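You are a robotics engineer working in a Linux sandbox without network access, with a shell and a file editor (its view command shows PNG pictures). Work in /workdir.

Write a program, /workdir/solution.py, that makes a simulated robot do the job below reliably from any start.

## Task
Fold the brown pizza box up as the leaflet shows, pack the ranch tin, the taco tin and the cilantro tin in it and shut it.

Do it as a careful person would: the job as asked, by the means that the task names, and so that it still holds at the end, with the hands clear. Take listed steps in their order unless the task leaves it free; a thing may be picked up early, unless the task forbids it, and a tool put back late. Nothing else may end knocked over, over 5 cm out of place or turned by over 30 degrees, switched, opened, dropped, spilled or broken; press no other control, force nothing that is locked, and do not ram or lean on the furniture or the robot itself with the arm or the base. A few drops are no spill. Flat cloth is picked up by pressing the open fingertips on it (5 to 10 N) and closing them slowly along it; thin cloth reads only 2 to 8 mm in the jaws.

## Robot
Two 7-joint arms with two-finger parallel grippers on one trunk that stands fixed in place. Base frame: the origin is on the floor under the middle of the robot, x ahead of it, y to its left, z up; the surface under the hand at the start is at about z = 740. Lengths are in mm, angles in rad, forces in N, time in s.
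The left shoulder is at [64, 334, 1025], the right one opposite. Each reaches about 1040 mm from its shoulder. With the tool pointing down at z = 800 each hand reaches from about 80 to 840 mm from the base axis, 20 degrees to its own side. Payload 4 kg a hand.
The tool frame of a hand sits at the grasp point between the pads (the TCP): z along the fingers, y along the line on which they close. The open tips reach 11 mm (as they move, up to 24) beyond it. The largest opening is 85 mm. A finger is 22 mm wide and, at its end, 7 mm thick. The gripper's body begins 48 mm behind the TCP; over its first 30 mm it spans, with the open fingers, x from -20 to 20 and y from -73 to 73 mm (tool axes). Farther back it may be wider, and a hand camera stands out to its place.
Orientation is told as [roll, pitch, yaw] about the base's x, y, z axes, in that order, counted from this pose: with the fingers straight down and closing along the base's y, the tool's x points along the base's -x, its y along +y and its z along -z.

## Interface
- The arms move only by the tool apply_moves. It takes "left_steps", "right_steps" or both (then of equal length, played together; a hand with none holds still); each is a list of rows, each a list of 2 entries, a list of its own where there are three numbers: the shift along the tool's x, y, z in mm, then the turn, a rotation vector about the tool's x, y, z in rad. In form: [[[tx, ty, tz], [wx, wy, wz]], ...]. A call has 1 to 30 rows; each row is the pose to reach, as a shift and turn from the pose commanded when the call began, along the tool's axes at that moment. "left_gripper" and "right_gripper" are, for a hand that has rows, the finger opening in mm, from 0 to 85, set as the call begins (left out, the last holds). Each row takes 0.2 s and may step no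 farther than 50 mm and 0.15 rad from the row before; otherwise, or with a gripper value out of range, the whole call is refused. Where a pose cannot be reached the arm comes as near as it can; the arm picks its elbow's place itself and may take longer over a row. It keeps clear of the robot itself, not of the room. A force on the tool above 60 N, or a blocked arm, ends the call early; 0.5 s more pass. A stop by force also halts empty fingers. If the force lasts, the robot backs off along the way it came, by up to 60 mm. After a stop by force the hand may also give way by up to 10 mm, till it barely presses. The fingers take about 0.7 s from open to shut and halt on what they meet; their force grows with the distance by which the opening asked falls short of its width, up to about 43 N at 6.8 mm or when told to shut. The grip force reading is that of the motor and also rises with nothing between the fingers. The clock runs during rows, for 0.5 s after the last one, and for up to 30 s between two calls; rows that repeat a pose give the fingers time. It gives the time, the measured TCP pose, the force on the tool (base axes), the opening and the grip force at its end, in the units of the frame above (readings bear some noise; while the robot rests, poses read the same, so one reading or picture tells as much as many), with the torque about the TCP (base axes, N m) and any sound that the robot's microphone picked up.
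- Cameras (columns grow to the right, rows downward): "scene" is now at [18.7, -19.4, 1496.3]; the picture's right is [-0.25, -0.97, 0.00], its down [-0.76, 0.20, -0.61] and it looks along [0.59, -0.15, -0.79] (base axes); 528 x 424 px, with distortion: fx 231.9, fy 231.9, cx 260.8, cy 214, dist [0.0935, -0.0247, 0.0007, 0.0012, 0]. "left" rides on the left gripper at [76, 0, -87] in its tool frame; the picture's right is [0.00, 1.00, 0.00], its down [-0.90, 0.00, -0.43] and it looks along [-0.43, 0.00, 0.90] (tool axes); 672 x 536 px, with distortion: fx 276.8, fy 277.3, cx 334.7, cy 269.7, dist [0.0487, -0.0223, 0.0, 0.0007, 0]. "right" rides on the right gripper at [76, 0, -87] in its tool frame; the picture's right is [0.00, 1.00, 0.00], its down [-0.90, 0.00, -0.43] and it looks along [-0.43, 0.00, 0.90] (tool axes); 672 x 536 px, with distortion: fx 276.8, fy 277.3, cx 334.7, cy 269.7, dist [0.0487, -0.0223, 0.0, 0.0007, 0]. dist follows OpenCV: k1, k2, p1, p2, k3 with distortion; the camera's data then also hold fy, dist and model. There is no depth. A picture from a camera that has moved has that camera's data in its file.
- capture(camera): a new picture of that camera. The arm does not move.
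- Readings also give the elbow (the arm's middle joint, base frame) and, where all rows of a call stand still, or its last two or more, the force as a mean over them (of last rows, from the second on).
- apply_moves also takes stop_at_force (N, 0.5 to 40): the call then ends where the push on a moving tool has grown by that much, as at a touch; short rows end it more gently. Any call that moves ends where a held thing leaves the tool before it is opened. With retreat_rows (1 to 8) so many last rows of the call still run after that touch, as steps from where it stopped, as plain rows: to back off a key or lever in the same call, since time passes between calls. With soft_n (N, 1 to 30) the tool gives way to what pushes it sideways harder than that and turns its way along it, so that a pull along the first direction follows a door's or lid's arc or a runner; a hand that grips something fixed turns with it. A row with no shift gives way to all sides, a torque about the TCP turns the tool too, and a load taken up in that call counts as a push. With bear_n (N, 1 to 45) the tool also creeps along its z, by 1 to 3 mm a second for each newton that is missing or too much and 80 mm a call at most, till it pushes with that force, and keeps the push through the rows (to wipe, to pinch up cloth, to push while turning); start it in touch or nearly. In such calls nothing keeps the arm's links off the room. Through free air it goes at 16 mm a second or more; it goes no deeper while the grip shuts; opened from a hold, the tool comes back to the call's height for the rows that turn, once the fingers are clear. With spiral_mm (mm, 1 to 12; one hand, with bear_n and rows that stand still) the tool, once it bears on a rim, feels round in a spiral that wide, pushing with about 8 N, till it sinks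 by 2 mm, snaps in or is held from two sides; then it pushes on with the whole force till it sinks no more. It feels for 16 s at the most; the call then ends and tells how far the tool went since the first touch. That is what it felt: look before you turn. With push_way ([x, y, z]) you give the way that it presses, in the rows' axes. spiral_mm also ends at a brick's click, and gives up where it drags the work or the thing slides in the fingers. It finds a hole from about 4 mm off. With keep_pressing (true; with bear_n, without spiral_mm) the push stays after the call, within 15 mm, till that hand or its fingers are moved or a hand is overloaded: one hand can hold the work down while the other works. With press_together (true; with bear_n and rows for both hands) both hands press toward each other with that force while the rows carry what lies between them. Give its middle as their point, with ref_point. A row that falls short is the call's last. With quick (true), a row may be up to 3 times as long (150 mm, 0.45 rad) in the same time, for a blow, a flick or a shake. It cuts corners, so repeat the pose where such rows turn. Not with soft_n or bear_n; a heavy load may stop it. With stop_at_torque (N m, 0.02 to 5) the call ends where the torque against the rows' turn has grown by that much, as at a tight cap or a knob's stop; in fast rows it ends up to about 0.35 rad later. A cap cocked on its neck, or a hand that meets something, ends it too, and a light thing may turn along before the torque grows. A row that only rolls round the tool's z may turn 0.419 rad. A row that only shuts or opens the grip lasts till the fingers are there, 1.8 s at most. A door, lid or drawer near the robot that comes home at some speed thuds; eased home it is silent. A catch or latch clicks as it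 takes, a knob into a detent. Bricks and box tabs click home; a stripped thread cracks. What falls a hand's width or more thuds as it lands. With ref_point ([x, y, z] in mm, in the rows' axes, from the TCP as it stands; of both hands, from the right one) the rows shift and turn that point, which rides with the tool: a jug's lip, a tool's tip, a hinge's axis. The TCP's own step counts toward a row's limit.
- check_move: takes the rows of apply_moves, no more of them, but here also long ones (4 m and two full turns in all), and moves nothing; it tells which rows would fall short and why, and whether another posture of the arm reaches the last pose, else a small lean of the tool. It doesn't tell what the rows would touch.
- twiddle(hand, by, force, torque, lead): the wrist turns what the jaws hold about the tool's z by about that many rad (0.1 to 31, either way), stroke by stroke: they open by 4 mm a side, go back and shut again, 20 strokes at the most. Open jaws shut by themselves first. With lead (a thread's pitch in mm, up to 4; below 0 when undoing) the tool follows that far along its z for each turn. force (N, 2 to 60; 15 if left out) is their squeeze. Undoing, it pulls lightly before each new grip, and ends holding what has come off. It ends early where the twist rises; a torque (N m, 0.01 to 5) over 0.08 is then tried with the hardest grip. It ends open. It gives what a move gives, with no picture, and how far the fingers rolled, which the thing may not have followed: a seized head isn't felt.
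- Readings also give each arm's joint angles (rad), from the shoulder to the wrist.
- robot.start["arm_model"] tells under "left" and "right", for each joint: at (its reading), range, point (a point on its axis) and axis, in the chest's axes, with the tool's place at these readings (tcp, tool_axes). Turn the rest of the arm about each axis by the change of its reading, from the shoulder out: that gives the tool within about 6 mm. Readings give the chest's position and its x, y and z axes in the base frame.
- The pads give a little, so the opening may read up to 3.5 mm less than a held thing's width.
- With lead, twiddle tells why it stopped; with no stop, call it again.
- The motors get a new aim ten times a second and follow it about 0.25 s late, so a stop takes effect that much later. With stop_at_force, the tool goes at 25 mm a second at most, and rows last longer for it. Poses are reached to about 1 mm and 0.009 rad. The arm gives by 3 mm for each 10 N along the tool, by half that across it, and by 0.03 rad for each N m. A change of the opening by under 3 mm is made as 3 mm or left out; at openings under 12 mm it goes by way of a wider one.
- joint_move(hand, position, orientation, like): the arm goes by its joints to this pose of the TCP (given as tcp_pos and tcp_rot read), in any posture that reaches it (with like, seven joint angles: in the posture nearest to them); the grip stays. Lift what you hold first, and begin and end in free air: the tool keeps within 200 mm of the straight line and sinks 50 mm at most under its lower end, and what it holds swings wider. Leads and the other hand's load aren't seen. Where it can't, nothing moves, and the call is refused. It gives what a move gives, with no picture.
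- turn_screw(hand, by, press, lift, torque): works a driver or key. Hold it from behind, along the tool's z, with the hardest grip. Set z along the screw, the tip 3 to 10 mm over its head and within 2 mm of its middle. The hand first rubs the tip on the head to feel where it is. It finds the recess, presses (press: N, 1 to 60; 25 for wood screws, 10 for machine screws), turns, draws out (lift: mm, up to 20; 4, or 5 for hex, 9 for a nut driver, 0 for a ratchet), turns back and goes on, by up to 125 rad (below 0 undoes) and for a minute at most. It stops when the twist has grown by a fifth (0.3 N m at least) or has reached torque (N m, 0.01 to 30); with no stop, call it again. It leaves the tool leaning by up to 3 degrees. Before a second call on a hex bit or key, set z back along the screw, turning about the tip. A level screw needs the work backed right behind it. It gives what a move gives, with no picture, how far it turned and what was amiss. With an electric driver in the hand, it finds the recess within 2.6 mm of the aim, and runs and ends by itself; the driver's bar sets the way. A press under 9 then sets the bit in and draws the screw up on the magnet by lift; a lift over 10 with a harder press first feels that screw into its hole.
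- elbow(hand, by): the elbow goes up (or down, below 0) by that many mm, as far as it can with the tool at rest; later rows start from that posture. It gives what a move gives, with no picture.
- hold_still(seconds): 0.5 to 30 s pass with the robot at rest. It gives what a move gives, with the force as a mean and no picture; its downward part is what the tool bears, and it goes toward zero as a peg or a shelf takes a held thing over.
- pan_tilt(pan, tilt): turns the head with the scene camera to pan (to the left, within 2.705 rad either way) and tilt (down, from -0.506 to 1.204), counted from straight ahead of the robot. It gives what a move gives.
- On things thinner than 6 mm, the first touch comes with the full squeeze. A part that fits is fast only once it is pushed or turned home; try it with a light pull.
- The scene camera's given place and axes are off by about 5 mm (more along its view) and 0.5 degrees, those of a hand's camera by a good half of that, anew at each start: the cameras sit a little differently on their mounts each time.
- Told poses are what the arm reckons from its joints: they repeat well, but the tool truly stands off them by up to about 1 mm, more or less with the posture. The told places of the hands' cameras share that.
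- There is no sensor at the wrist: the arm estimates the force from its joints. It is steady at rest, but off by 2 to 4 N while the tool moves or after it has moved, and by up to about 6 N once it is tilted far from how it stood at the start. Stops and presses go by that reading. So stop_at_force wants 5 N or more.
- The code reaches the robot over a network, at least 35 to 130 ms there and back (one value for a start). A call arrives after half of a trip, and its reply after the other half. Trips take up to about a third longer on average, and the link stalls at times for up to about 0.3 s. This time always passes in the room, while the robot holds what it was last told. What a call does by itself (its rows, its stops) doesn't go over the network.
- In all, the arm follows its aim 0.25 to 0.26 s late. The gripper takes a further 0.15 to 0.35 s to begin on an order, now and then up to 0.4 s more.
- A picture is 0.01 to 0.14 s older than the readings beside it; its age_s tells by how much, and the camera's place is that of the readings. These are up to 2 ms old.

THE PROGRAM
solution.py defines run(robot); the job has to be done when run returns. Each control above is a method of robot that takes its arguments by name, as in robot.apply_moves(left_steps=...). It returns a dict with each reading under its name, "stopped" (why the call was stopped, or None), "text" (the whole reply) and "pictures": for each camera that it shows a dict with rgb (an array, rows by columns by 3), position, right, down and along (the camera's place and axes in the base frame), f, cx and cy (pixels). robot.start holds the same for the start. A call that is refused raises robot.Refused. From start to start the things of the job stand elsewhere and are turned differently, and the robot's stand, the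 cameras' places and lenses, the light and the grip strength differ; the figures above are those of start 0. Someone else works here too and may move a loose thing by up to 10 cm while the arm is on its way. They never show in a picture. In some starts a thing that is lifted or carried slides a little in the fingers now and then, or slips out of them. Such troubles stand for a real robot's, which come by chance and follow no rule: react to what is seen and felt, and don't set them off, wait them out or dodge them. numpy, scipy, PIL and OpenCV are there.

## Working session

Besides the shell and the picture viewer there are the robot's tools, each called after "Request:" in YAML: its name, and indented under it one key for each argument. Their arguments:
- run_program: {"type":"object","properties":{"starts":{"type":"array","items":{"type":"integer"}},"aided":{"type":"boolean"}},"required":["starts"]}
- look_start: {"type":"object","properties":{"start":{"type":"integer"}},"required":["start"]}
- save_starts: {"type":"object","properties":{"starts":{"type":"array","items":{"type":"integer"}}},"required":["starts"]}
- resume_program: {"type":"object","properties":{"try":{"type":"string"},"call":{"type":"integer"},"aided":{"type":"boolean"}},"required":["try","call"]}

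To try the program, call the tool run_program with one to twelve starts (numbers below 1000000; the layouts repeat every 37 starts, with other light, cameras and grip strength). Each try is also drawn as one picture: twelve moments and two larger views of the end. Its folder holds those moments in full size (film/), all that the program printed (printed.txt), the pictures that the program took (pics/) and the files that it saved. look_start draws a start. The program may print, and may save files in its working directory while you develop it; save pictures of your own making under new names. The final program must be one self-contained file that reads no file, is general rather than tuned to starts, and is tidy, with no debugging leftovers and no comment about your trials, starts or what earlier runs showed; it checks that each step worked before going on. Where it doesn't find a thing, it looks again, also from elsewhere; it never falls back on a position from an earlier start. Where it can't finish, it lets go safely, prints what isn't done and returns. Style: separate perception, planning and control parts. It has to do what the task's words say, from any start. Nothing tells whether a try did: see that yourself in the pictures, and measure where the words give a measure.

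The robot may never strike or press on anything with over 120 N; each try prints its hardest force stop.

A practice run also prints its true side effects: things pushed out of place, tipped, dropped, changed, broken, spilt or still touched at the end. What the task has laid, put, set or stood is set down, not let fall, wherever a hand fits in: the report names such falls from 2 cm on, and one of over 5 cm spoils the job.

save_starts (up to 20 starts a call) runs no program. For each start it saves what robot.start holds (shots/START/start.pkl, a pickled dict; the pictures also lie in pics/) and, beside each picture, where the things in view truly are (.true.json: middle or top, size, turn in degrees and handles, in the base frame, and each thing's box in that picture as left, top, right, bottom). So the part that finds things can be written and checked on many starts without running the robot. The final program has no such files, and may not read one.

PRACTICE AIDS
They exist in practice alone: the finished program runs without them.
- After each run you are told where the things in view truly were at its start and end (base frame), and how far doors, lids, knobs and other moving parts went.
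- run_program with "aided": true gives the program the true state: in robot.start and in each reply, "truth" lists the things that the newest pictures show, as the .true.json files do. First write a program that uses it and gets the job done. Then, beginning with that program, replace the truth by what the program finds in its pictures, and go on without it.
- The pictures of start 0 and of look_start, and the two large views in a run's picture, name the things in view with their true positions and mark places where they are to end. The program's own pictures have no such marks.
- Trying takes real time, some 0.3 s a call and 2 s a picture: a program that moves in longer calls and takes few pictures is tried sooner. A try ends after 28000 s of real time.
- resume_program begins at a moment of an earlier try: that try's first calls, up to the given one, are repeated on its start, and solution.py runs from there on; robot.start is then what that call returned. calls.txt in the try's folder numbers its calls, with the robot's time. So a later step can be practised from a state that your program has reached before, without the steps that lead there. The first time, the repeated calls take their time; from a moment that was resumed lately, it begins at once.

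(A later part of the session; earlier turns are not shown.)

```bash
cd /workdir && cat src/60_job*
```

```text
# ======================================================================================
# The job
# ======================================================================================

def both(name, angle):
    return {paired(name, 1): angle, paired(name, -1): angle}


class Job:
    TRIES = 3

    def __init__(self, robot):
        self.rig = Rig(robot)
        self.left, self.right = self.rig.left, self.rig.right
        self.frame = None
        self.angles = {}
        self.tins = {}
        self.packed = {}
        self.edge = self.tray_frame = self.lid_frame = None

    def steps(self):
        return [
            ("finding the blank", self.survey),
            ("lining up the cameras", self.calibrate),
            ("laying the blank out", self.lay_out),
            ("folding the sides", self.fold_sides),
            ("folding the back ears", self.fold_back_ears),
            ("folding the front ears", self.fold_front_ears),
            ("rolling the front wall", self.roll_front),
            ("locking the front wall", self.lock_front),
            ("folding the wings and the flap", self.fold_lid_edges),
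            ("raising the back wall", self.raise_back),
            ("packing the tins", self.pack_tins),
            ("shutting the lid", self.shut),
        ]

    def run(self):
        steps = self.steps()
        for number, (what, step) in enumerate(steps):
            for _ in range(self.TRIES):
                try:
                    step()
                    break
                except Trouble as trouble:
                    print(f"Trouble with {what}: {trouble}.")
                    self.let_go()
            else:
                print("Not done: " + ", ".join(name for name, _ in steps[number:]) + ".")
                return
        print("The box is folded, packed and shut.")

    def let_go(self):
        for arm in (self.right, self.left):
            try:
                arm.aim = arm.unloaded()
                if 1.5 < arm.gap < 20:
                    arm.grip(30)
                arm.rise(130)
                arm.aim = arm.pose
            except Trouble as trouble:
                print(f"The {arm.name} hand is not clear: {trouble}.")

    # ---- looking

    def look(self, arm, *measure, unsure=()):
        """Find the box again from where a hand is, and measure the named folds."""
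        unsure = tuple(unsure) + measure

        def sure(name):
            return not any(hangs_from(name, root) for root in unsure)

        for _ in range(3):
            picture = arm.look()
            fit = fit_box([picture], self.angles, self.frame, sure)
            if fit.quality < 0.55 or fit.support < 12:
                guesses = search_box(picture, self.angles, self.frame, 130, 30, sure)
                fit = max([fit] + [fit_box([picture], self.angles, guess, sure) for guess in guesses],
                          key=lambda f: f.support)
            if fit.quality > 0.45 and fit.support > 12:
                self.frame = fit.frame
                self.measure(picture, *measure)
                return picture
            arm.move(Pose(arm.aim.p + 50 * UP, arm.aim.R))
        raise Trouble("the box is not to be seen")

    def measure(self, picture, *names):
        for name in names:
            candidates = np.arange(-50 if "ear" in name else 0, 126, 2)
            angle, score = measure_fold(picture, self.frame, self.angles, name, candidates)
            if score > 0.8:
                self.angles[name] = angle

    def require(self, name, lowest, highest):
        if not lowest <= self.angles.get(name, 0) <= highest:
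            raise Trouble(f"the {name} stands at {self.angles.get(name, 0):.0f} degrees")

    def note_tins(self, picture):
        for name in TIN_COLOURS:
            tin = find_tin(picture, name)
            if tin and tin.likeness > 0.45 and np.hypot(*tin.foot[:2]) < 1150:
                if name not in self.tins or tin.likeness > self.tins[name].likeness:
                    self.tins[name] = tin

    # ---- the blank

    def survey(self):
        shown = self.rig.robot.start["pictures"]
        pictures = [Picture(shown["left"]), Picture(shown["right"])]
        others = [(self.left, 450, 0), (self.right, 520, -290), (self.left, 600, 100), (self.left, 330, 0)]
        fits = []
        for looked in range(len(pictures) + len(others)):
            if looked >= len(pictures):
                if max(fit.support for fit in fits) > 45 and len(self.tins) == len(TIN_COLOURS):
                    break
                arm, x, y = others.pop(0)
                arm.follow(TABLE, Way((x, y, 300), tool_axes(0)))
                pictures.append(arm.look())
            picture = pictures[looked]
            self.note_tins(picture)
            if not fits or max(fit.support for fit in fits) < 70:
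                guesses = search_box(picture, {}, Frame(540, -40, 0), 260, 50)
                fits += [fit_box([picture], {}, guess) for guess in guesses]
        best = max(fits, key=lambda fit: fit.support)
        if best.support < 35 or best.quality < 0.45:
            raise Trouble("the blank is not to be seen")
        self.frame = best.frame
        self.edge = find_table_edge(pictures + [Picture(shown["scene"], on_hand=False)], self.frame)

    def calibrate(self):
        """Find how each hand's camera sits, from views of the blank with the hand spun about."""
        self.right.travel(TABLE, Way((420, -260, 280), tool_axes(0)))
        self.right.swing(TABLE, Way((400, -280, 250), tool_axes(270)))
        self.left.swing(self.frame, Way((0, 110, 170), tool_axes(90)))
        seen = []
        for arm, views, rest in (
            (self.left, ((0, 60, 90), (-70, 60, 180), (0, 100, 270)), leaning("left", 0, 260, 130)),
            (self.right, ((0, -90, 270), (-70, -30, 180), (0, 10, 90)), leaning("right", 0, -110, 130)),
        ):
            arm.mount, pictures = np.zeros(6), []
            for x, y, spin in views:
                arm.travel(self.frame, Way((x, y, 130), tool_axes(spin)), grip=0)
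                pictures.append(self.look(arm))
            fit = fit_box(pictures, {}, self.frame, calibrate=True)
            if fit.quality < 0.55:
                raise Trouble("the views of the blank do not agree")
            self.frame, arm.mount = fit.frame, fit.mount
            arm.travel(self.frame, rest)
            seen += pictures
        self.tray_frame, self.lid_frame = plan_work_frames(
            self.frame, self.edge, find_clear_depth(seen, self.frame), [tin.foot for tin in self.tins.values()])

    def lay_out(self):
        """Slide the blank, under a fingertip at either end, to where it is to be folded."""
        goal, ends = self.tray_frame, {self.left: 260, self.right: -112}

        def move_both(frames, heights, force=0):
            self.rig.play({arm: [arm.pose_for(frame, leaning(arm.name, 0, y, CARD + height, (0, 0, force)))
                                 for frame in frames for height in heights] for arm, y in ends.items()})

        for _ in range(6):
            for arm, y in ends.items():
                arm.travel(self.frame, leaning(arm.name, 0, y, 100))
            start = self.frame
            self.look(self.right)
            if self.frame.apart(goal) < 12:
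                return
            if self.frame.apart(start) < 25:
                move_both([self.frame], (80, 45, 15, 4, 0))
                move_both([self.frame], (0, 0), 10)
                move_both(self.frame.path_to(goal, 25), (0,), 10)
                move_both([goal], (0, 15, 55, 95))
                self.frame = goal
        raise Trouble("the blank does not follow the fingers")

    # ---- the tray

    def fold_sides(self):
        self.right.travel(self.frame, leaning("right", 0, -120, 130))
        self.look(self.right, "far side", "near side")
        holder = Holder(self.left, self.frame, 35, 45)
        for sx in (1, -1):
            name = paired("side", sx)
            if self.angles.get(name, 0) < 84:
                self.fold_side(sx, holder)
                self.right.travel(self.frame, leaning("right", sx * 110, -110, 120), leaning("right", 0, -130, 130))
                self.angles.update({name: 90, paired("front ear", sx): -32, paired("back ear", sx): -32})
                self.look(self.right, name)
                self.require(name, 82, 104)
        holder.release()

    def fold_side(self, sx, holder):
        """The card springs back, so the side is pressed well past the upright."""
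        arm, frame, crease = self.right, holder.frame, side_crease(sx)
        holder.brace(9 * crease.inward)
        arm.travel(frame, leaning("right", sx * 130, -110, 110))
        if self.angles.get(paired("side", sx), 0) < 20:
            crease = raise_edge(arm, frame, crease, holder)
        aim = 144
        arm.follow(frame, *crease.sweep_over(134), crease.sweep(140, 12), *[crease.sweep(aim, 18)] * 2)
        for _ in range(5):
            aim += np.clip(0.8 * (151 - crease.angle_at(arm.tip(frame, crease.corner))), -6, 4)
            arm.follow(frame, *[crease.sweep(aim, 18)] * 4)
        arm.follow(frame, crease.sweep(141, 6), *crease.sweep_back(141))

    def fold_ear(self, arm, sx, sy):
        there, back = ear_paths(arm.name, sx, sy)
        arm.follow(self.frame, *there, step=20)
        arm.follow(self.frame, *back, step=25)
        self.angles[paired("front ear" if sy < 0 else "back ear", sx)] = 96

    def fold_back_ears(self):
        ears = list(both("back ear", 0))
        self.left.travel(self.frame, leaning("left", 0, 130, 110))
        self.look(self.left, *ears)
        holder = Holder(self.right, self.frame, -35, 18)
        for sx in (1, -1):
            if self.angles[paired("back ear", sx)] < 84:
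                self.fold_ear(self.left, sx, 1)
        self.left.travel(self.frame, leaning("left", 0, 130, 110))
        holder.release()
        self.right.travel(self.frame, leaning("right", 0, -150, 120))
        self.look(self.left, "far side", "near side", *ears)
        for name in ears:
            self.require(name, 80, 112)

    def fold_front_ears(self):
        ears = list(both("front ear", 0))
        self.right.travel(self.frame, leaning("right", 0, -120, 120))
        self.look(self.right, "far side", "near side", *ears)
        self.right.travel(self.frame, leaning("right", 0, -150, 120))
        holder = Holder(self.left, self.frame, 35, 25)
        for sx in (-1, 1):
            if self.angles[paired("front ear", sx)] < 84:
                self.right.travel(self.frame, leaning("right", sx * 110, -120, 100))
                self.fold_ear(self.right, sx, -1)
            self.right.follow(self.frame, leaning("right", sx * 110, -120, 100), *straighten_path(sx), step=25)
            self.right.travel(self.frame, leaning("right", sx * 110, -120, 100))
        holder.release()
        self.left.travel(self.frame, leaning("left", 0, 200, 130))
        self.right.travel(self.frame, leaning("right", 0, -70, 120))
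        self.angles.update(both("side", 90))
        self.look(self.right, "far side", "near side", *ears)
        for name in ears:
            self.require(name, 84, 112)
        for name in both("side", 0):
            self.require(name, 84, 100)

    def roll_front(self):
        arm = self.right
        arm.travel(self.frame, Way((0, -200, 120), ACROSS_FRONT), grip=0)
        frame = self.frame
        holder = Holder(self.left, frame, 25, 45)
        holder.brace(8 * EY)
        raise_edge(arm, frame, FRONT_CREASE, holder)
        arm.follow(frame, *front_sweep_path())
        arm.follow(frame, *upright_front_path(), grip=ROLL_GAP, step=15)
        if arm.force(frame)[1] > -6:
            raise Trouble("the front wall did not come up")
        holder.brace(3 * EY)
        for gap, ways in roll_stages():
            arm.follow(frame, *ways, grip=gap, step=15)
        for height, pull in ((6, 0), (6, 0), (6, 0), (9, 0), (12, 0), (9, 12), (9, -12), (6, 0), (6, 0)):
            arm.follow(frame, *[astride_front(-69, height, 20, (0, pull, 0))] * 7, grip=0)
            if arm.gap < 12:
                break
        if not 6 < arm.gap < 12:
            raise Trouble("the inner wall does not go home")
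        self.angles.update({"front wall": 90, "wall top": 85, "inner wall": 95, **both("front ear", 90)})
        pinch = astride_front(-78.2, 9, 10)
        arm.follow(frame, *[pinch] * 3)
        holder.release()
        self.left.travel(self.frame, leaning("left", 0, 240, 130))
        arm.follow(self.lid_frame, pinch, step=15)
        self.frame = self.lid_frame
        arm.follow(self.frame, *[astride_front(-53, 10, 60)] * 5, astride_front(-53, 100, 60), grip=60)

    def lock_front(self):
        """Press the front wall's top till the inner wall's tabs click into their slots."""
        arm = self.right
        arm.travel(self.frame, leaning("right", 0, -30, 130), grip=0)
        self.look(arm)
        for x in (0, 50, -50):
            if self.rig.clicks >= 2:
                return
            frame = Frame(*self.frame.world((x, 0, 0))[:2], self.frame.yaw)
            arm.follow(frame, on_rim(0, 0, 60), on_rim(0, 0, 30), on_rim(0, 0, 5),
                       *[on_rim(0, press) for press in (0, 8, 16, 24, 24, 8)], on_rim(0, 0, 10), on_rim(0, 0, 60))
        if self.rig.clicks < 2:
            raise Trouble("the tabs did not click")

    # ---- the lid

    def fold_lid_edges(self):
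        arm, names = self.left, ("far wing", "near wing", "flap")
        view = leaning("left", 0, 270, 120)
        arm.travel(self.frame, view)
        self.look(arm, *names)
        arm.travel(self.frame, leaning("left", 0, 340, 120))
        self.right.travel(self.frame, leaning("right", 0, -60, 130), leaning("right", 0, 195, 130))
        holder = Holder(self.right, self.frame, 195, 35, above=100)
        for name, crease, end, dwell, enough in (("far wing", wing_crease(1), 168, 4, 90),
                                                 ("near wing", wing_crease(-1), 168, 4, 90),
                                                 ("flap", FLAP_CREASE, 115, 3, 50)):
            if self.angles.get(name, 0) < enough:
                holder.brace(7 * crease.inward)
                arm.travel(self.frame, crease.way(vec(crease.edge()[0], 320, 110)))
                if self.angles.get(name, 0) < 20:
                    crease = raise_edge(arm, self.frame, crease, holder)
                arm.follow(self.frame, *crease.sweep_over(end), crease.sweep(end, 5))
                self.rig.wait(dwell)
                arm.follow(self.frame, *crease.sweep_back(end), crease.way(vec(crease.edge()[0], 320, 110)))
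                self.angles[name] = 0.57 * end
        arm.travel(self.frame, leaning("left", 0, 340, 120))
        holder.release(110)
        self.right.travel(self.frame, leaning("right", 0, 150, 130), leaning("right", 0, -60, 130))
        arm.travel(self.frame, view)
        self.look(arm, *names)
        self.require("far wing", 88, 110)
        self.require("near wing", 88, 110)
        self.require("flap", 50, 76)

    def hold_rim(self):
        """Stand the right fingertips on the front wall, leaning out of the lid's way."""
        self.right.follow(self.frame, on_rim(15, 0, 60), on_rim(15, 0, 30), on_rim(15, 0, 5),
                          *[on_rim(15, press) for press in (0, 8, 16, 20)], on_rim(20), on_rim(25), grip=0)

    def leave_rim(self):
        self.right.follow(self.frame, on_rim(15), on_rim(15, 8), on_rim(15, 0), on_rim(15, 0, 10), on_rim(15, 0, 80))

    def raise_back(self):
        """Bend the back wall's crease first, by the near wing, then sweep the lid up from behind."""
        arm = self.left
        self.right.travel(self.frame, leaning("right", 0, -30, 130))
        self.look(self.right, unsure=["back wall"])
        frame = self.frame
        self.hold_rim()
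        arm.follow(frame, at_wing(0, 90), at_wing(0, 40), at_wing(0), grip=30, step=30)
        arm.grip(0, 6)
        if not 1 < arm.gap < 7:
            raise Trouble("the fingers missed the wing")
        arm.follow(frame, *[at_wing(a) for a in (*range(4, 65, 4), *[64] * 8)])
        arm.follow(frame, *[at_wing(a) for a in (58, 52, 46, 40)])
        arm.grip(30)
        arm.follow(frame, at_wing(40, 70), leaning("left", -40, 250, 220), leaning("left", 0, 350, 170),
                   under_lid(17, -25))
        arm.grip(0, 2)
        arm.follow(frame, *[under_lid(a) for a in (13, 20, 26, 33, *range(40, 101, 10), 108, *[115] * 6)], step=20)
        arm.follow(frame, *[under_lid(a, 0) for a in (100, 85, 70, 55, 40)], under_lid(36, -25), step=30)
        self.angles.update({"back wall": 37, "lid": 7})
        arm.travel(frame, leaning("left", 0, 370, 200))
        self.leave_rim()

    # ---- the tins

    def pack_tins(self):
        self.right.travel(self.frame, leaning("right", 0, -30, 130))
        self.look(self.right, unsure=["back wall"])
        by_distance = sorted(TIN_COLOURS, key=lambda name: self.tins[name].foot[0] if name in self.tins else 0)
        for name in TIN_COLOURS:
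            if name not in self.packed:
                tilt = self.pick_tin(name)
                self.place_tin(name, tilt, TIN_PLACES[by_distance.index(name)])

    def pick_tin(self, name):
        arm = self.right
        foot = TABLE.local(self.tins[name].foot)
        for _ in range(4):
            R, tilt = plan_tin_grip(foot, arm.chain.shoulder)
            arm.travel(TABLE, Way(arm.tip(TABLE) * (1, 1, 0) + 110 * UP, arm.aim.R),
                       about_tin(foot + 75 * UP, R, tilt), about_tin(foot, R, tilt, 50), grip=TIN_OPENING)
            picture = arm.look()
            tin = find_tin(picture, name)
            if tin is None:
                raise Trouble(f"the {name} tin is not to be seen")
            if not stands_on_board(picture, tin.foot):
                tin = find_tin(picture, name, CARD / 2)
            self.tins[name] = tin
            off, foot = np.linalg.norm(TABLE.local(tin.foot) - foot), TABLE.local(tin.foot)
            if off < 15 and tin.likeness > 0.7:
                break
        arm.follow(TABLE, about_tin(foot, R, tilt, 35), about_tin(foot, R, tilt, 10), about_tin(foot, R, tilt), step=20)
        arm.grip(TIN_WIDTH - 8, 5)
        if abs(arm.gap - TIN_WIDTH) > 5:
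            raise Trouble(f"the fingers missed the {name} tin")
        arm.follow(TABLE, about_tin(foot + 10 * UP, R, tilt), about_tin(foot + 35 * UP, R, tilt))
        return tilt

    def place_tin(self, name, tilt, place):
        arm, frame = self.right, self.frame
        lean = max(min(tilt, 15), tilt - 12)
        R = tin_tool(0, lean)
        sag = TIN_RADIUS * np.sin((tilt - lean) * DEG)

        def holding(x, y, height):
            return about_tin(vec(x, y, CARD + sag + height), R, tilt)

        arm.follow(frame, holding(place[0], -150, 45), holding(place[0], -135, 64), holding(*place, 64), step=30)
        arm.look()
        arm.follow(frame, holding(*place, 12), step=20)
        arm.follow(frame, holding(*place, -6), step=3, stop_at_force=6, may_stop=True)
        arm.aim = Pose(arm.pose.p, arm.aim.R)
        arm.grip(TIN_WIDTH + 9)
        arm.rise(110)
        arm.look()
        self.packed[name] = place

    # ---- shutting

    def shut(self):
        arm = self.left
        self.right.travel(self.frame, Way((0, -120, 130), self.right.aim.R), leaning("right", 0, -120, 130),
                          leaning("right", 0, -30, 130), grip=0)
        self.look(self.right, unsure=["back wall"])
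        frame = self.frame
        self.hold_rim()
        arm.follow(frame, under_lid(36, -25), under_lid(38, -4))
        arm.follow(frame, *[under_lid(a) for a in range(44, 81, 9)],
                   *[on_lid(a) for a in (*range(80, 151, 10), 154)], step=20)
        for lean, angle in ((18, 153), (11, 151), (4, 149), (-3, 148)):
            self.rig.play({arm: [arm.pose_for(frame, on_lid(angle))] * 2,
                           self.right: [self.right.pose_for(frame, on_rim(a)) for a in (lean + 3.5, lean)]})
        for angle in (153, 157, 161, 165, 169, 172):
            arm.follow(frame, on_lid(angle), step=15)
        self.right.follow(frame, on_rim(6), on_rim(15))
        for angle in (176, 179, 181):
            arm.follow(frame, on_lid(angle), step=15)
        arm.rise(150)
        self.leave_rim()
        arm.travel(frame, leaning("left", 0, 250, 200))
        self.right.travel(self.frame, leaning("right", 0, -30, 130))
        self.angles.update({"back wall": 89, "lid": 91, "flap": 88, **both("wing", 90)})
        self.look(self.right, unsure=["back wall"])
        self.right.travel(self.frame, leaning("right", 0, -130, 200))


def run(robot):
    Job(robot).run()
```

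```bash
cd /workdir && cat src/30_perception.py src/32_folds.py src/34_table.py
```

```text
# ======================================================================================
# Perception
# ======================================================================================

CREASE, OUTLINE, EDGE = range(3)
BRIGHT, TINT, CLEAR = range(3)
GREY_TINT = 0.17
MOUNT_SPREAD = vec(3, 3, 3, 0.006, 0.006, 0.006)


class Picture:
    """A picture as log brightness and brown tint, with the camera that took it.

    A mount is a correction of the told camera: a shift, and a turn in rad, in its own axes.
    """

    def __init__(self, data, mount=None, on_hand=True):
        self.data = data
        self.mount = np.zeros(6) if mount is None else mount
        rgb = np.asarray(data["rgb"], np.float32) + 4
        grey = rgb[490:530, 290:380].mean((0, 1)) if on_hand else np.ones(3, np.float32)
        self.colour = np.log(rgb * (grey.mean() / grey))
        tint = self.colour[..., 0] - self.colour[..., 2]
        foreign = (cv2.GaussianBlur(tint, (0, 0), 2) < GREY_TINT).astype(np.uint8)
        foreign = cv2.dilate(cv2.erode(foreign, np.ones((5, 5))), np.ones((9, 9)))
        self.layers = np.dstack([self.colour.mean(2), tint, 1 - foreign]).astype(np.float32)

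    def camera(self, mount=None):
        """The camera's place, and its axes as rows."""
        mount = self.mount if mount is None else mount
        told = np.array([self.data[k] for k in ("right", "down", "along")], float)
        axes = Rotation.from_rotvec(mount[3:]).as_matrix().T @ told
        return np.array(self.data["position"], float) + mount[:3] @ told, axes

    def project(self, points):
        place, axes = self.camera()
        x, y, z = np.moveaxis((points - place) @ axes.T, -1, 0)
        x, y = x / np.maximum(z, 1), y / np.maximum(z, 1)
        k1, k2, p1, p2, k3 = self.data.get("dist", np.zeros(5))
        r2 = np.minimum(x * x + y * y, 3.0)
        gain = 1 + r2 * (k1 + r2 * (k2 + r2 * k3))
        u = x * gain + 2 * p1 * x * y + p2 * (r2 + 2 * x * x)
        v = y * gain + 2 * p2 * x * y + p1 * (r2 + 2 * y * y)
        u = np.where((z > 1) & (r2 < 3), u * self.data["f"] + self.data["cx"], -100)
        v = np.where((z > 1) & (r2 < 3), v * self.data.get("fy", self.data["f"]) + self.data["cy"], -100)
        return u.astype(np.float32), v.astype(np.float32)

    def sample(self, points, image=None):
        """The image's values where these points show; outside the picture they are zero."""
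        u, v = self.project(points.reshape(len(points), -1, 3))
        values = cv2.remap(self.layers if image is None else image, u, v, cv2.INTER_LINEAR)
        return values.reshape(*points.shape[:-1], -1)

    def top_view(self, xs, ys, height, image=None):
        """The picture laid on a level plane above the table; rows go with xs, columns with ys."""
        x, y = np.meshgrid(xs, ys, indexing="ij")
        return self.sample(np.dstack([x, y, np.full(x.shape, TABLE_Z + height)]), image)


class Marks:
    """The lines that show on the box at given fold angles, cut into short pieces."""

    PIECE = 22.0

    def __init__(self, angles, wanted=lambda name: True):
        self.placed = panel_placements(angles)
        rows = []
        for name, kind, a, b, outward in self.lines(angles):
            if wanted(name):
                R, t = self.placed[name]
                count = max(1, round(np.linalg.norm(b - a) / self.PIECE))
                for i in range(count):
                    rows.append((R @ (a + (b - a) * (i + 0.5) / count) + t, R @ (b - a) / count,
                                 R @ outward, kind, name))
        self.centre, self.span, self.outward, self.kind, self.panel = map(np.array, zip(*rows))

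    @staticmethod
    def lines(angles):
        for name, panel in PANELS.items():
            flat = lies_flat(name, angles)
            corners = np.array([(x, y, CARD if flat else CARD / 2) for x, y in panel.outline])
            for i in panel.cuts:
                a, b = corners[i], corners[i + 1]
                outward = unit(np.cross(b - a, UP))
                outward *= np.sign(outward @ (a - corners.mean(0)))
                if flat and name in ("front wall", "back wall"):
                    if lies_flat(paired("side", a[0]), angles):
                        yield name, CREASE, a + 1.7 * outward, b + 1.7 * outward, outward
                        continue
                yield name, OUTLINE if flat else EDGE, a, b, outward
            if panel.parent:
                a, b = corners[0], corners[-1]
                if flat:
                    yield name, CREASE, a, b, panel.out
                elif name == "wall top":
                    yield name, EDGE, a + vec(0, 1.5, -1.5), b + vec(0, 1.5, -1.5), panel.out
                    yield name, EDGE, a + vec(0, -8.2, -1.5), b + vec(0, -8.2, -1.5), panel.out
                elif abs(angles.get(name, 0.0)) > 30 and name != "inner wall":
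                    yield name, EDGE, a, b, panel.out
        if lies_flat("front wall", angles):
            for sx in (1, -1):
                yield "bottom", CREASE, vec(sx * 33, -81.7, CARD), vec(sx * 69, -81.7, CARD), EY

    def hidden(self, eye):
        """Which pieces lie behind another panel, seen from this point of the box frame."""
        hidden = np.zeros(len(self.centre), bool)
        for name, (R, t) in self.placed.items():
            start, ends = R.T @ (eye - t), (self.centre - t) @ R
            share = (CARD / 2 - start[2]) / (ends[:, 2] - start[2] + 1e-9)
            hit = start + share[:, None] * (ends - start)
            corners = np.array(PANELS[name].outline, float)
            edges, to_hit = np.roll(corners, -1, 0) - corners, hit[:, None, :2] - corners
            sides = edges[:, 0] * to_hit[..., 1] - edges[:, 1] * to_hit[..., 0]
            inside = (sides > 0).all(1) | (sides < 0).all(1)
            hidden |= inside & (share > 0) & (share < 1) & (np.abs(ends[:, 2] - CARD / 2) > 5)
        return hidden


class Match:
    """How strongly a picture shows each mark, at each offset across it."""

    STEP = 0.5

    def __init__(self, picture, marks, frame, reach=9.0):
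        self.picture, self.marks = picture, marks
        self.offsets = np.arange(-reach, reach + 0.1, self.STEP)
        eye = picture.camera()[0]
        self.centre, span = frame.world(marks.centre), marks.span @ frame.R.T
        sideways = np.cross(unit(span), unit(self.centre - eye))
        self.across = unit(sideways)
        self.across *= np.where((self.across * (marks.outward @ frame.R.T)).sum(1) < 0, -1, 1)[:, None]
        margin = 10
        wide = np.arange(-reach - margin * self.STEP, reach + margin * self.STEP + 0.1, self.STEP)
        values = picture.sample(self.centre[:, None, None]
                                + span[:, None, None] * np.linspace(-0.45, 0.45, 14)[:, None, None]
                                + self.across[:, None, None] * wide[:, None])
        profile = values.mean(1)

        def slope(layer, width, order):
            steps = width / self.STEP
            smooth = gaussian_filter1d(profile[..., layer], steps, axis=1, mode="nearest")
            for _ in range(order):
                smooth = np.gradient(smooth, axis=1) * steps
            return smooth[:, margin:-margin]

        responses = {
            CREASE: slope(BRIGHT, 1.7, 2) / 0.022,
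            OUTLINE: slope(TINT, 1.7, 1) / 0.04,
            EDGE: np.maximum(slope(BRIGHT, 1.5, 2) / 0.08,
                             np.hypot(slope(BRIGHT, 1.2, 1) / 0.09, slope(TINT, 1.7, 1) / 0.08)),
        }
        self.response = np.tanh(np.choose(marks.kind[:, None], [responses[k] for k in range(3)]))
        self.seen = ((values[..., CLEAR].min(1)[:, np.abs(wide) < 7] > 0.5).all(1)
                     & (np.linalg.norm(sideways, axis=1) > 0.3) & ~marks.hidden(frame.local(eye)))
        self.response[~self.seen] = 0

    def strength(self, shifts=0.0, slack=1.5):
        """Each mark's best response near the given offset, and where that is."""
        near = np.exp(-0.5 * ((self.offsets - np.reshape(shifts, (-1, 1))) / slack) ** 2)
        weighted = self.response * near
        best = weighted.argmax(1)
        around = np.clip(best[:, None] + np.arange(-2, 3), 0, len(self.offsets) - 1)
        mass = np.maximum(np.take_along_axis(self.response, around, 1), 0) ** 4 + 1e-9
        return np.maximum(weighted.max(1), 0), (self.offsets[around] * mass).sum(1) / mass.sum(1)

    def shifts(self, frame, mount):
        """How far across each mark would show in this frame and with this camera mount."""
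        place, axes = self.picture.camera(mount)
        place0, axes0 = self.picture.camera()
        shown = (frame.world(self.marks.centre) - place) @ axes.T @ axes0 + place0
        return ((shown - self.centre) * self.across).sum(1)


Fit = namedtuple("Fit", "frame mount quality support")


def fit_box(pictures, angles, frame, wanted=lambda name: True, calibrate=False):
    """Refine the box's frame on the pictures and, if asked, the mount of their common camera."""
    marks = Marks(angles, wanted)
    spread = np.r_[6, 6, 2, MOUNT_SPREAD if calibrate else []]
    trust = np.tile(np.choose(marks.kind, [1.0, 0.4, 0.5]), len(pictures))
    for first in (True, False):
        matches = [Match(picture, marks, frame, 12 if first else 7) for picture in pictures]

        def shifts(change):
            moved = frame.changed(*change[:3])
            return [m.shifts(moved, m.picture.mount + (change[3:] if calibrate else 0)) for m in matches]

        slopes = np.array([np.concatenate(shifts(c)) for c in np.diag(spread)]).T
        prior = np.r_[0, 0, 0, pictures[0].mount / MOUNT_SPREAD if calibrate else []]
        change = np.zeros(len(spread))
        if first and not calibrate:
            change = best_on_grid(matches, slopes)
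        for slack in (5, 4, 3, 3) if first and calibrate else (2.5, 2, 1.5):
            expected = (slopes @ change).reshape(len(matches), -1)
            strength, found = np.hstack([m.strength(e, slack) for m, e in zip(matches, expected)])
            weighted = slopes.T * (strength ** 2 * trust)
            change = np.linalg.solve(weighted @ slopes + np.eye(len(spread)), weighted @ found - prior)
        change *= spread
        frame = frame.changed(*change[:3])
        if calibrate:
            for picture in pictures:
                picture.mount = picture.mount + change[3:]
    seen = sum(m.seen.sum() for m in matches)
    return Fit(frame, pictures[0].mount, strength.sum() / max(seen, 8), strength.sum())


def best_on_grid(matches, slopes):
    """The change of the frame, in units of its spread, at which the marks respond most."""
    response = gaussian_filter1d(np.vstack([m.response for m in matches]), 2, axis=1)
    grid = np.stack(np.meshgrid(*[np.linspace(-1.4, 1.4, 17)] * 3), -1).reshape(-1, 3)
    index = np.round(grid @ slopes.T / Match.STEP).astype(int) + response.shape[1] // 2
    total = response[np.arange(len(response)), np.clip(index, 0, response.shape[1] - 1)].sum(1)
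    return grid[(total - 0.5 * (grid ** 2).sum(1)).argmax()]


def search_box(picture, angles, around, reach, swing, wanted=lambda name: True):
    """The frames within reach and swing of a guess in which the box's level lines show best."""
    cell, extent = 2.5, 350.0
    marks = Marks(angles, wanted)
    level = np.abs(unit(marks.span)).max(1) > 0.995
    level &= (np.abs(marks.span[:, 2]) < 2) & ((marks.centre[:, 2] < 6) | (np.abs(marks.centre[:, 2] - 51) < 4))
    level &= ~marks.hidden(around.local(picture.camera()[0])) | all(abs(a) < 8 for a in angles.values())
    half, span = round((reach + extent) / cell), round(reach / cell)
    fine = np.arange(-2 * half, 2 * half + 1) * cell / 2
    tops = {}
    for high in set(marks.centre[level, 2] > 25):
        tops[high] = cv2.pyrDown(picture.top_view(around.x + fine, around.y + fine, 51 if high else CARD))
    found = []
    for yaw in around.yaw + np.arange(-swing, swing + 0.1, 1.5):
        spin = cv2.getRotationMatrix2D((half, half), -yaw, 1)
        turned = {high: cv2.warpAffine(top, spin, top.shape[:2]) for high, top in tops.items()}
        maps, score = {}, np.zeros((2 * span + 1, 2 * span + 1), np.float32)
        for i in np.flatnonzero(level):
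            axis = int(abs(marks.span[i, 0]) > abs(marks.span[i, 1]))
            key = (marks.centre[i, 2] > 25, axis, marks.kind[i])
            if key not in maps:
                maps[key] = line_map(turned[key[0]], axis, key[2])
            row, col = half - span + np.round(marks.centre[i, :2] / cell).astype(int)
            sign = np.sign(marks.outward[i, axis]) if marks.kind[i] == OUTLINE else 1
            score += sign * maps[key][row:row + 2 * span + 1, col:col + 2 * span + 1]
        row, col = np.unravel_index(score.argmax(), score.shape)
        shift = turn(UP, yaw) @ vec(row - span, col - span, 0) * cell
        found.append((score.max(), Frame(around.x + shift[0], around.y + shift[1], yaw)))
    return [frame for _, frame in sorted(found, key=lambda pair: -pair[0])[:3]]


def line_map(top, axis, kind):
    """The response of a top view to lines of one kind that run square to the given axis."""
    def shifted(image, by):
        return np.roll(image, -by, axis)

    smooth = cv2.blur(top, (9, 1) if axis == 0 else (1, 9))
    bright, tint = smooth[..., BRIGHT], smooth[..., TINT]
    ridge = (shifted(bright, 2) + shifted(bright, -2)) / 2 - bright
    ridge -= np.abs(shifted(bright, 2) - shifted(bright, -2)) / 4
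    step = (shifted(tint, 1) + shifted(tint, 2) - shifted(tint, -1) - shifted(tint, -2)) / 2
    if kind == CREASE:
        response = ridge / 0.04
    elif kind == OUTLINE:
        response = 0.7 * step / 0.1
    else:
        response = np.maximum(ridge, np.abs(shifted(bright, 1) - shifted(bright, -1))) / 0.2
    clear = cv2.erode(smooth[..., CLEAR], np.ones((5, 5))) > 0.95
    return np.where(clear, np.tanh(response), 0).astype(np.float32)


def measure_fold(picture, frame, angles, name, candidates, shown=None):
    """The candidate angle of a fold that fits the picture best, and how well it does."""
    shown = shown or (name,)
    scores = []
    for angle in candidates:
        match = Match(picture, Marks({**angles, name: angle}, shown.__contains__), frame, reach=4)
        scores.append(match.strength(slack=2.5)[0].sum() - 0.35 * match.seen.sum())
    best = int(np.argmax(scores))
    return float(candidates[best]), scores[best]


def find_table_edge(pictures, blank):
    """The x of the table's front edge, or None: a long step in colour that two views agree on."""
    xs, ys = np.arange(blank.x - 420, blank.x - 50, 2.0), np.arange(blank.y - 350, blank.y + 420, 4.0)
    x, y = np.meshgrid(xs, ys, indexing="ij")
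    on = blank.local(np.dstack([x, y, 0 * x]))
    bare = (np.abs(on[..., 0]) > 150) | (on[..., 1] < -205) | (on[..., 1] > 350)
    votes = []
    for picture in pictures:
        layers = picture.layers.copy()
        layers[..., CLEAR] = 1
        top = cv2.blur(picture.top_view(xs, ys, 0, layers), (5, 3))
        beyond, before = np.roll(top, -3, 0), np.roll(top, 3, 0)
        usable = bare & (np.minimum(beyond, before)[..., CLEAR] > 0.99) & (beyond[..., TINT] > 0.3)
        usable[:4] = usable[-4:] = False
        change = beyond - before
        step = np.minimum(np.hypot(change[..., BRIGHT], 2 * change[..., TINT]) / 0.3, 1)
        votes.append((step * usable).sum(1) / np.maximum(usable.sum(1), 40))
    agreed = np.sort(votes, 0)[-2]
    if agreed.max() < 0.55:
        return None
    return xs[agreed > 0.9 * agreed.max()].max() - 4


def find_clear_depth(pictures, blank):
    """The x up to which the table behind the blank is seen to be bare."""
    xs, ys = np.arange(blank.x + 100, blank.x + 330, 4.0), np.arange(-130, 260, 5.0)
    bare = np.any([picture.top_view(xs, ys, 0)[..., CLEAR] > 0.9 for picture in pictures], 0)
    return xs[np.argmin(np.r_[bare[:-1].mean(1) > 0.85, False])]


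# How pure a tin's colour is, from log red, green and blue: near 1 on the tin, 0 on all else.
TIN_COLOURS = {
    "ranch": lambda r, g, b: np.minimum((b - r) / 0.8, (b - g) / 0.25),
    "taco": lambda r, g, b: np.minimum((r - g - 0.22) / 0.7, (r - b) / 0.9),
    "cilantro": lambda r, g, b: np.minimum((g - r) / 0.5, (g - b) / 0.45),
}
Tin = namedtuple("Tin", "foot likeness")


def centroid(polygon):
    moments = cv2.moments(polygon)
    return vec(moments["m10"], moments["m01"]) / max(moments["m00"], 1e-9)


def tin_outline(picture, foot):
    """The outline in the picture of a tin that stands on this point."""
    around = np.linspace(0, 2 * np.pi, 36, endpoint=False)
    ring = foot + TIN_RADIUS * np.c_[np.cos(around), np.sin(around), 0 * around]
    return cv2.convexHull(np.stack(picture.project(np.vstack([ring, ring + TIN_HEIGHT * UP])), -1))


def find_tin(picture, name, height=BOARD_HEIGHT):
    """The tin of this name, taken to stand at this height above the table, or None."""
    smooth = cv2.GaussianBlur(picture.colour, (0, 0), 1)
    purity = TIN_COLOURS[name](*np.moveaxis(smooth, -1, 0)) * (smooth.max(2) > 3.2)
    tins = []
    for level in (0.5, 0.35, 0.2):
        patch = cv2.morphologyEx((purity > level).astype(np.uint8), cv2.MORPH_OPEN, np.ones((3, 3)))
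        patch = cv2.morphologyEx(patch, cv2.MORPH_CLOSE, np.ones((7, 7)))
        for contour in cv2.findContours(patch, cv2.RETR_EXTERNAL, cv2.CHAIN_APPROX_SIMPLE)[0]:
            x, y, width, rows = cv2.boundingRect(contour)
            if cv2.contourArea(contour) > 60 and purity[y:y + rows, x:x + width].max() > 0.5:
                tins.append(tin_under(picture, cv2.convexHull(contour).astype(np.float32), height))
    return max((tin for tin in tins if tin and tin.likeness > 0.3), key=lambda tin: tin.likeness, default=None)


def tin_under(picture, patch, height):
    """The tin that would show where this patch does, and how well their outlines agree."""
    place, axes = picture.camera()
    middle = centroid(patch)
    ray = np.r_[(middle - (picture.data["cx"], picture.data["cy"])) / picture.data["f"], 1] @ axes
    if unit(ray)[2] > -0.3:
        return None
    foot = place + ray * (TABLE_Z + height + TIN_HEIGHT / 2 - place[2]) / ray[2] - TIN_HEIGHT / 2 * UP
    for _ in range(3):
        shown = [centroid(tin_outline(picture, foot + d)) for d in (0 * EX, EX, EY)]
        slopes = np.c_[shown[1] - shown[0], shown[2] - shown[0]]
        foot[:2] += np.linalg.lstsq(slopes, middle - shown[0], rcond=None)[0]
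    outline = tin_outline(picture, foot)
    common = cv2.intersectConvexConvex(outline, patch)[0]
    return Tin(foot, common / (cv2.contourArea(outline) + cv2.contourArea(patch) - common))


def stands_on_board(picture, foot):
    """Whether the ground about a tin is the grey board rather than wood or card."""
    around = np.linspace(0, 2 * np.pi, 48, endpoint=False)
    ring = picture.sample((foot + 42 * np.c_[np.cos(around), np.sin(around), 0 * around])[None])[0]
    lit = ring[ring[:, BRIGHT] > 3.9]
    return len(lit) == 0 or np.mean(lit[:, TINT] < GREY_TINT) > 0.4
```

```bash
cd /workdir && cat dev/tail.py dev/x.py; cat dev/load.py
```

```text
# ================= DEV TAIL =================
import sys, pickle, base64, builtins, json, traceback
np.set_printoptions(suppress=True,precision=1,linewidth=250)
_LOG=open('log.txt','w')
def print(*a,**k): builtins.print(*a,file=_LOG,flush=True)
KEYS=['left side','right side','left front ear','right front ear','left back ear','right back ear','front wall','wall top','inner wall','back wall','lid','left lid wing','right lid wing','lid flap']
SH=['Ns','Fs','Nfe','Ffe','Nbe','Fbe','fw','top','in','bw','lid','Nw','Fw','flap']
PIV={'left side':(-91.4,0),'right side':(91.4,0),'front wall':(0,-86.6),'back wall':(0,86.6)}
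G={'n':0,'ang':{},'job':None,'tf':None,'T':{}}
def tru(r):
    t=r.get('truth') or []
    if isinstance(t,dict): t=t['things']
    return {x['name'].replace('brown pizza box','').strip():x for x in t}
def true_frame(t):
    if '' not in t: return None
    b=t['']; a=[(0,0)]; w=[b['centre'][:2]]
    for k,v in PIV.items():
        if k in t: a.append(v); w.append(t[k]['pivot'][:2])
    a=np.array(a,float); w=np.array(w,float); a0=a-a.mean(0); w0=w-w.mean(0)
    y=np.arctan2((a0[:,0]*w0[:,1]-a0[:,1]*w0[:,0]).sum(),(a0*w0).sum())/DEG if len(a)>3 else b['yaw']
    o=w.mean(0)-turn(UP,y)[:2,:2]@a.mean(0)
    return Frame(o[0]+OFF[0],o[1]+OFF[1],y)
OFF=(0.5,0.5)
def fr(F): return f'({F.x:.1f},{F.y:.1f},{F.yaw:.1f})'
def dfr(F,T): return f'({F.x-T.x:.1f},{F.y-T.y:.1f},{F.yaw-T.yaw:.1f})' if T else '-'
_call=Rig.call
def call(self,control,**a):
    r=_call(self,control,**a); G['n']+=1
    f=sys._getframe(1); names=[]
    while f:
        if f.f_code.co_name not in ('play','move','follow','call','run','<module>','look2','step2'): names.append(f.f_code.co_name)
        if f.f_code.co_name=='step2': break
        f=f.f_back
    t=tru(r); G['T'].update(t); G['last']=t; tf=true_frame(t); G['tf']=tf or G['tf']; F=G['job'].frame or TABLE
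    s=f"{G['n']:3d} {r.get('time_s',0):5.1f} {'<'.join(names[:2])} {'' if control=='apply_moves' else control}"
    if control!='capture':
        for arm in (self.left,self.right):
            if arm.name+'_steps' in a or a.get('hand')==arm.name or control=='hold_still':
                s+=f" {arm.name[0].upper()}{arm.tip(F)} F{arm.force(F).round(0).astype(int)} g{arm.gap:.0f}"
                if arm.name=='right' and arm.read('elbow')[1]<-385: s+=f" ELB{arm.read('elbow')[1]:.0f}"
                if control!='apply_moves' and control!='hold_still': s+=f" q{arm.read('joint angles')}"
    for k,sh in zip(KEYS,SH):
        if k in t and abs(t[k]['now']-G['ang'].get(k,0))>1.4: G['ang'][k]=t[k]['now']; s+=f" {sh}={t[k]['now']:.0f}"
    if tf and (G.get('shown') is None or tf.apart(G['shown'])>3): G['shown']=tf; s+=f" box{fr(tf)}"+(f" tilt{t['']['tilt']}" if t['']['tilt'] else '')
    s+=' '+' '.join(l for l in r['text'].split('\n') if any(w in l for w in ('heard','short','reach')) and 'truth' not in l)[:160]
    if r.get('stopped'): s+=' STOP '+r['stopped'][:140]
    print(' '.join(s.split()).replace('[ ','['))
    return r
Rig.call=call
_fit=fit_box
def fit_box(pictures,angles,frame,wanted=lambda n:True,calibrate=False):
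    f=_fit(pictures,angles,frame,wanted,calibrate)
    print(f"    fit {fr(f.frame)} err{dfr(f.frame,G['tf'])} q{f.quality:.2f} s{f.support:.0f}"+(f" mount {f.mount[:3]} {f.mount[3:]*1000}" if calibrate else ''))
    if not calibrate:
        with open('fits.jsonl','a') as o: o.write(json.dumps(dict(n=G['n'],angles=angles,sure=[n for n in PANELS if wanted(n)],frame=[frame.x,frame.y,frame.yaw],mount=list(pictures[0].mount),tf=G['tf'] and [G['tf'].x,G['tf'].y,G['tf'].yaw],true={k:G['T'][k]['now'] for k in KEYS if k in G['T']}))+'\n')
    return f
_mf=measure_fold
def measure_fold(picture,frame,angles,name,*a,**k):
    r=_mf(picture,frame,angles,name,*a,**k); key=name.replace('far','right').replace('near','left').replace('wing','lid wing').replace('flap','lid flap')
    print(f"    {name}={r[0]:.0f} ({r[1]:.1f}) true {G['T'].get(key,{}).get('now')}"); return r
_ft=find_tin
def find_tin(picture,name,height=BOARD_HEIGHT):
    t=_ft(picture,name,height); T=G['T'].get(name+' tin')
    if G['n']: print(f"    tin {name} h{height}",t and f"{t.foot} like {t.likeness:.2f}",T and (T['centre'],T['tilt']))
    return t
_pw=plan_work_frames
def plan_work_frames(blank,edge,clear,tins):
    r=_pw(blank,edge,clear,tins); print(f"    plan blank{fr(blank)} edge {edge} clear +{clear-blank.x:.0f} ->",fr(r[0]),fr(r[1])); return r
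FINE=()
_play=Rig.play
def play(self,paths,grips=None,may_stop=False,**o):
    f=sys._getframe(1); names=set()
    while f: names.add(f.f_code.co_name); f=f.f_back
    if not names&set(FINE) or 'travel' in names or '__init__' in names: return _play(self,paths,grips,may_stop,**o)
    n=max(map(len,paths.values()))
    for i in range(n):
        if not _play(self,{a:p[i:i+1] for a,p in paths.items()},grips if i==0 else None,may_stop,**o): return False
    return True
Rig.play=play
_steps=Job.steps
FIRST,LAST,STATE=0,99,None
def steps(self):
    out=[]
    for i,(what,fn) in enumerate(_steps(self)):
        def step2(i=i,what=what,fn=fn):
            print(f'== {i} {what} call {G["n"]}')
            st={k:v for k,v in self.__dict__.items() if k not in ('rig','left','right')}
            enc=lambda v:('F',v.x,v.y,v.yaw) if isinstance(v,Frame) else v
            st={k:enc(v) for k,v in st.items()}; st['tins']={k:(v.foot.tolist(),v.likeness) for k,v in self.tins.items()}
            st['arms']={a.name:(a.aim.p.tolist(),a.aim.R.tolist(),a.mount.tolist()) for a in (self.left,self.right)}; st['clicks']=self.rig.clicks; st['n']=G['n']; st['model']=G['model']
            json.dump(st,open(f'state_{i}_{G["n"]}.json','w'),default=float)
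            fn()
        if FIRST<=i<=LAST: out.append((what,step2))
    return out
Job.steps=steps
def run(robot):
    if STATE:
        G['model']=STATE.pop('model'); robot.start.update(G['model'])
    else: G['model']={k:robot.start[k] for k in ('arm_model','chest position','chest axes')}
    job=G['job']=Job(robot); G['T']=tru(robot.start); G['tf']=true_frame(G['T'])
    if STATE:
        for n,(p,R,m) in STATE.pop('arms').items(): a=getattr(job,n); a.aim=Pose(np.array(p),np.array(R)); a.mount=np.array(m)
        job.rig.clicks=STATE.pop('clicks'); G['n']=STATE.pop('n')
        for k,v in STATE.items(): setattr(job,k,Frame(*v[1:]) if isinstance(v,list) and v and v[0]=='F' else v)
        job.tins={k:Tin(np.array(v[0]),v[1]) for k,v in job.tins.items()}
    try: main(job)
    except Exception: print(traceback.format_exc())
    print('END',' '.join(f"{sh}={G['T'][k]['now']:.0f}" for k,sh in zip(KEYS,SH) if k in G['T']))
def main(job): job.run()
_mf2=measure_fold
def measure_fold(picture,frame,angles,name,*a,**k):
    r=_mf2(picture,frame,angles,name,*a,**k); key=name.replace('far','right').replace('near','left').replace('wing','lid wing').replace('flap','lid flap')
    return G['T'][key]['now'],9

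FINE=('roll_front',); Job.TRIES=1
import json,glob,cv2,numpy as np,time,pickle
def src(*pre):
    g={}
    exec(compile(''.join(open(f).read() for f in sorted(glob.glob('/workdir/src/*.py')) if not pre or f.split('/')[-1][0] in pre),'src','exec'),g); return g
def data(p):
    c=json.load(open(p+'.json')); c['rgb']=cv2.imread(p+'.png')[:,:,::-1]; return c
POSES=json.load(open('/workdir/dev/poses.json'))
np.set_printoptions(suppress=True,precision=2,linewidth=200)
def draw(pic,marks,frame,M=None):
    im=np.clip(np.array(pic.data['rgb'])*1.5,0,255).astype(np.uint8)[:,:,::-1].copy()
    a=frame.world(marks.centre-marks.span*.3); b=frame.world(marks.centre+marks.span*.3)
    ua,va=pic.project(a); ub,vb=pic.project(b); st=M.strength()[0] if M else None
    for i in range(len(a)):
        if M and not M.seen[i]: continue
        if min(ua[i],ub[i])<-50: continue
        col=(0,int(255*min(1,st[i]*1.5)),int(255*(1-min(1,st[i]*1.5)))) if M else (255,0,0)
        cv2.line(im,(int(ua[i]*16),int(va[i]*16)),(int(ub[i]*16),int(vb[i]*16)),col,1,cv2.LINE_AA,4)
    return im
KEY=lambda n:n.replace('far','right').replace('near','left').replace('wing','lid wing').replace('flap','lid flap')
def looks(run):
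    """(picture path, call number, fit record) for each capture of a run"""
    caps=[int(l.split()[0]) for l in open(run+'/calls.txt') if 'capture' in l]
    pics=[p[:-4] for p in sorted(glob.glob(run+'/pics/*.png')) if not p.split('/')[-1].startswith('000')]
    recs={}
    for l in open(run+'/fits.jsonl'):
        r=json.loads(l); recs.setdefault(r['n'],r)
    return [(p,n,recs[n]) for p,n in zip(pics[::-1],caps[::-1]) if n in recs][::-1]
def true_angles(g,r): return {n:r['true'][KEY(n)] for n in g['PANELS'] if KEY(n) in r['true']}
```

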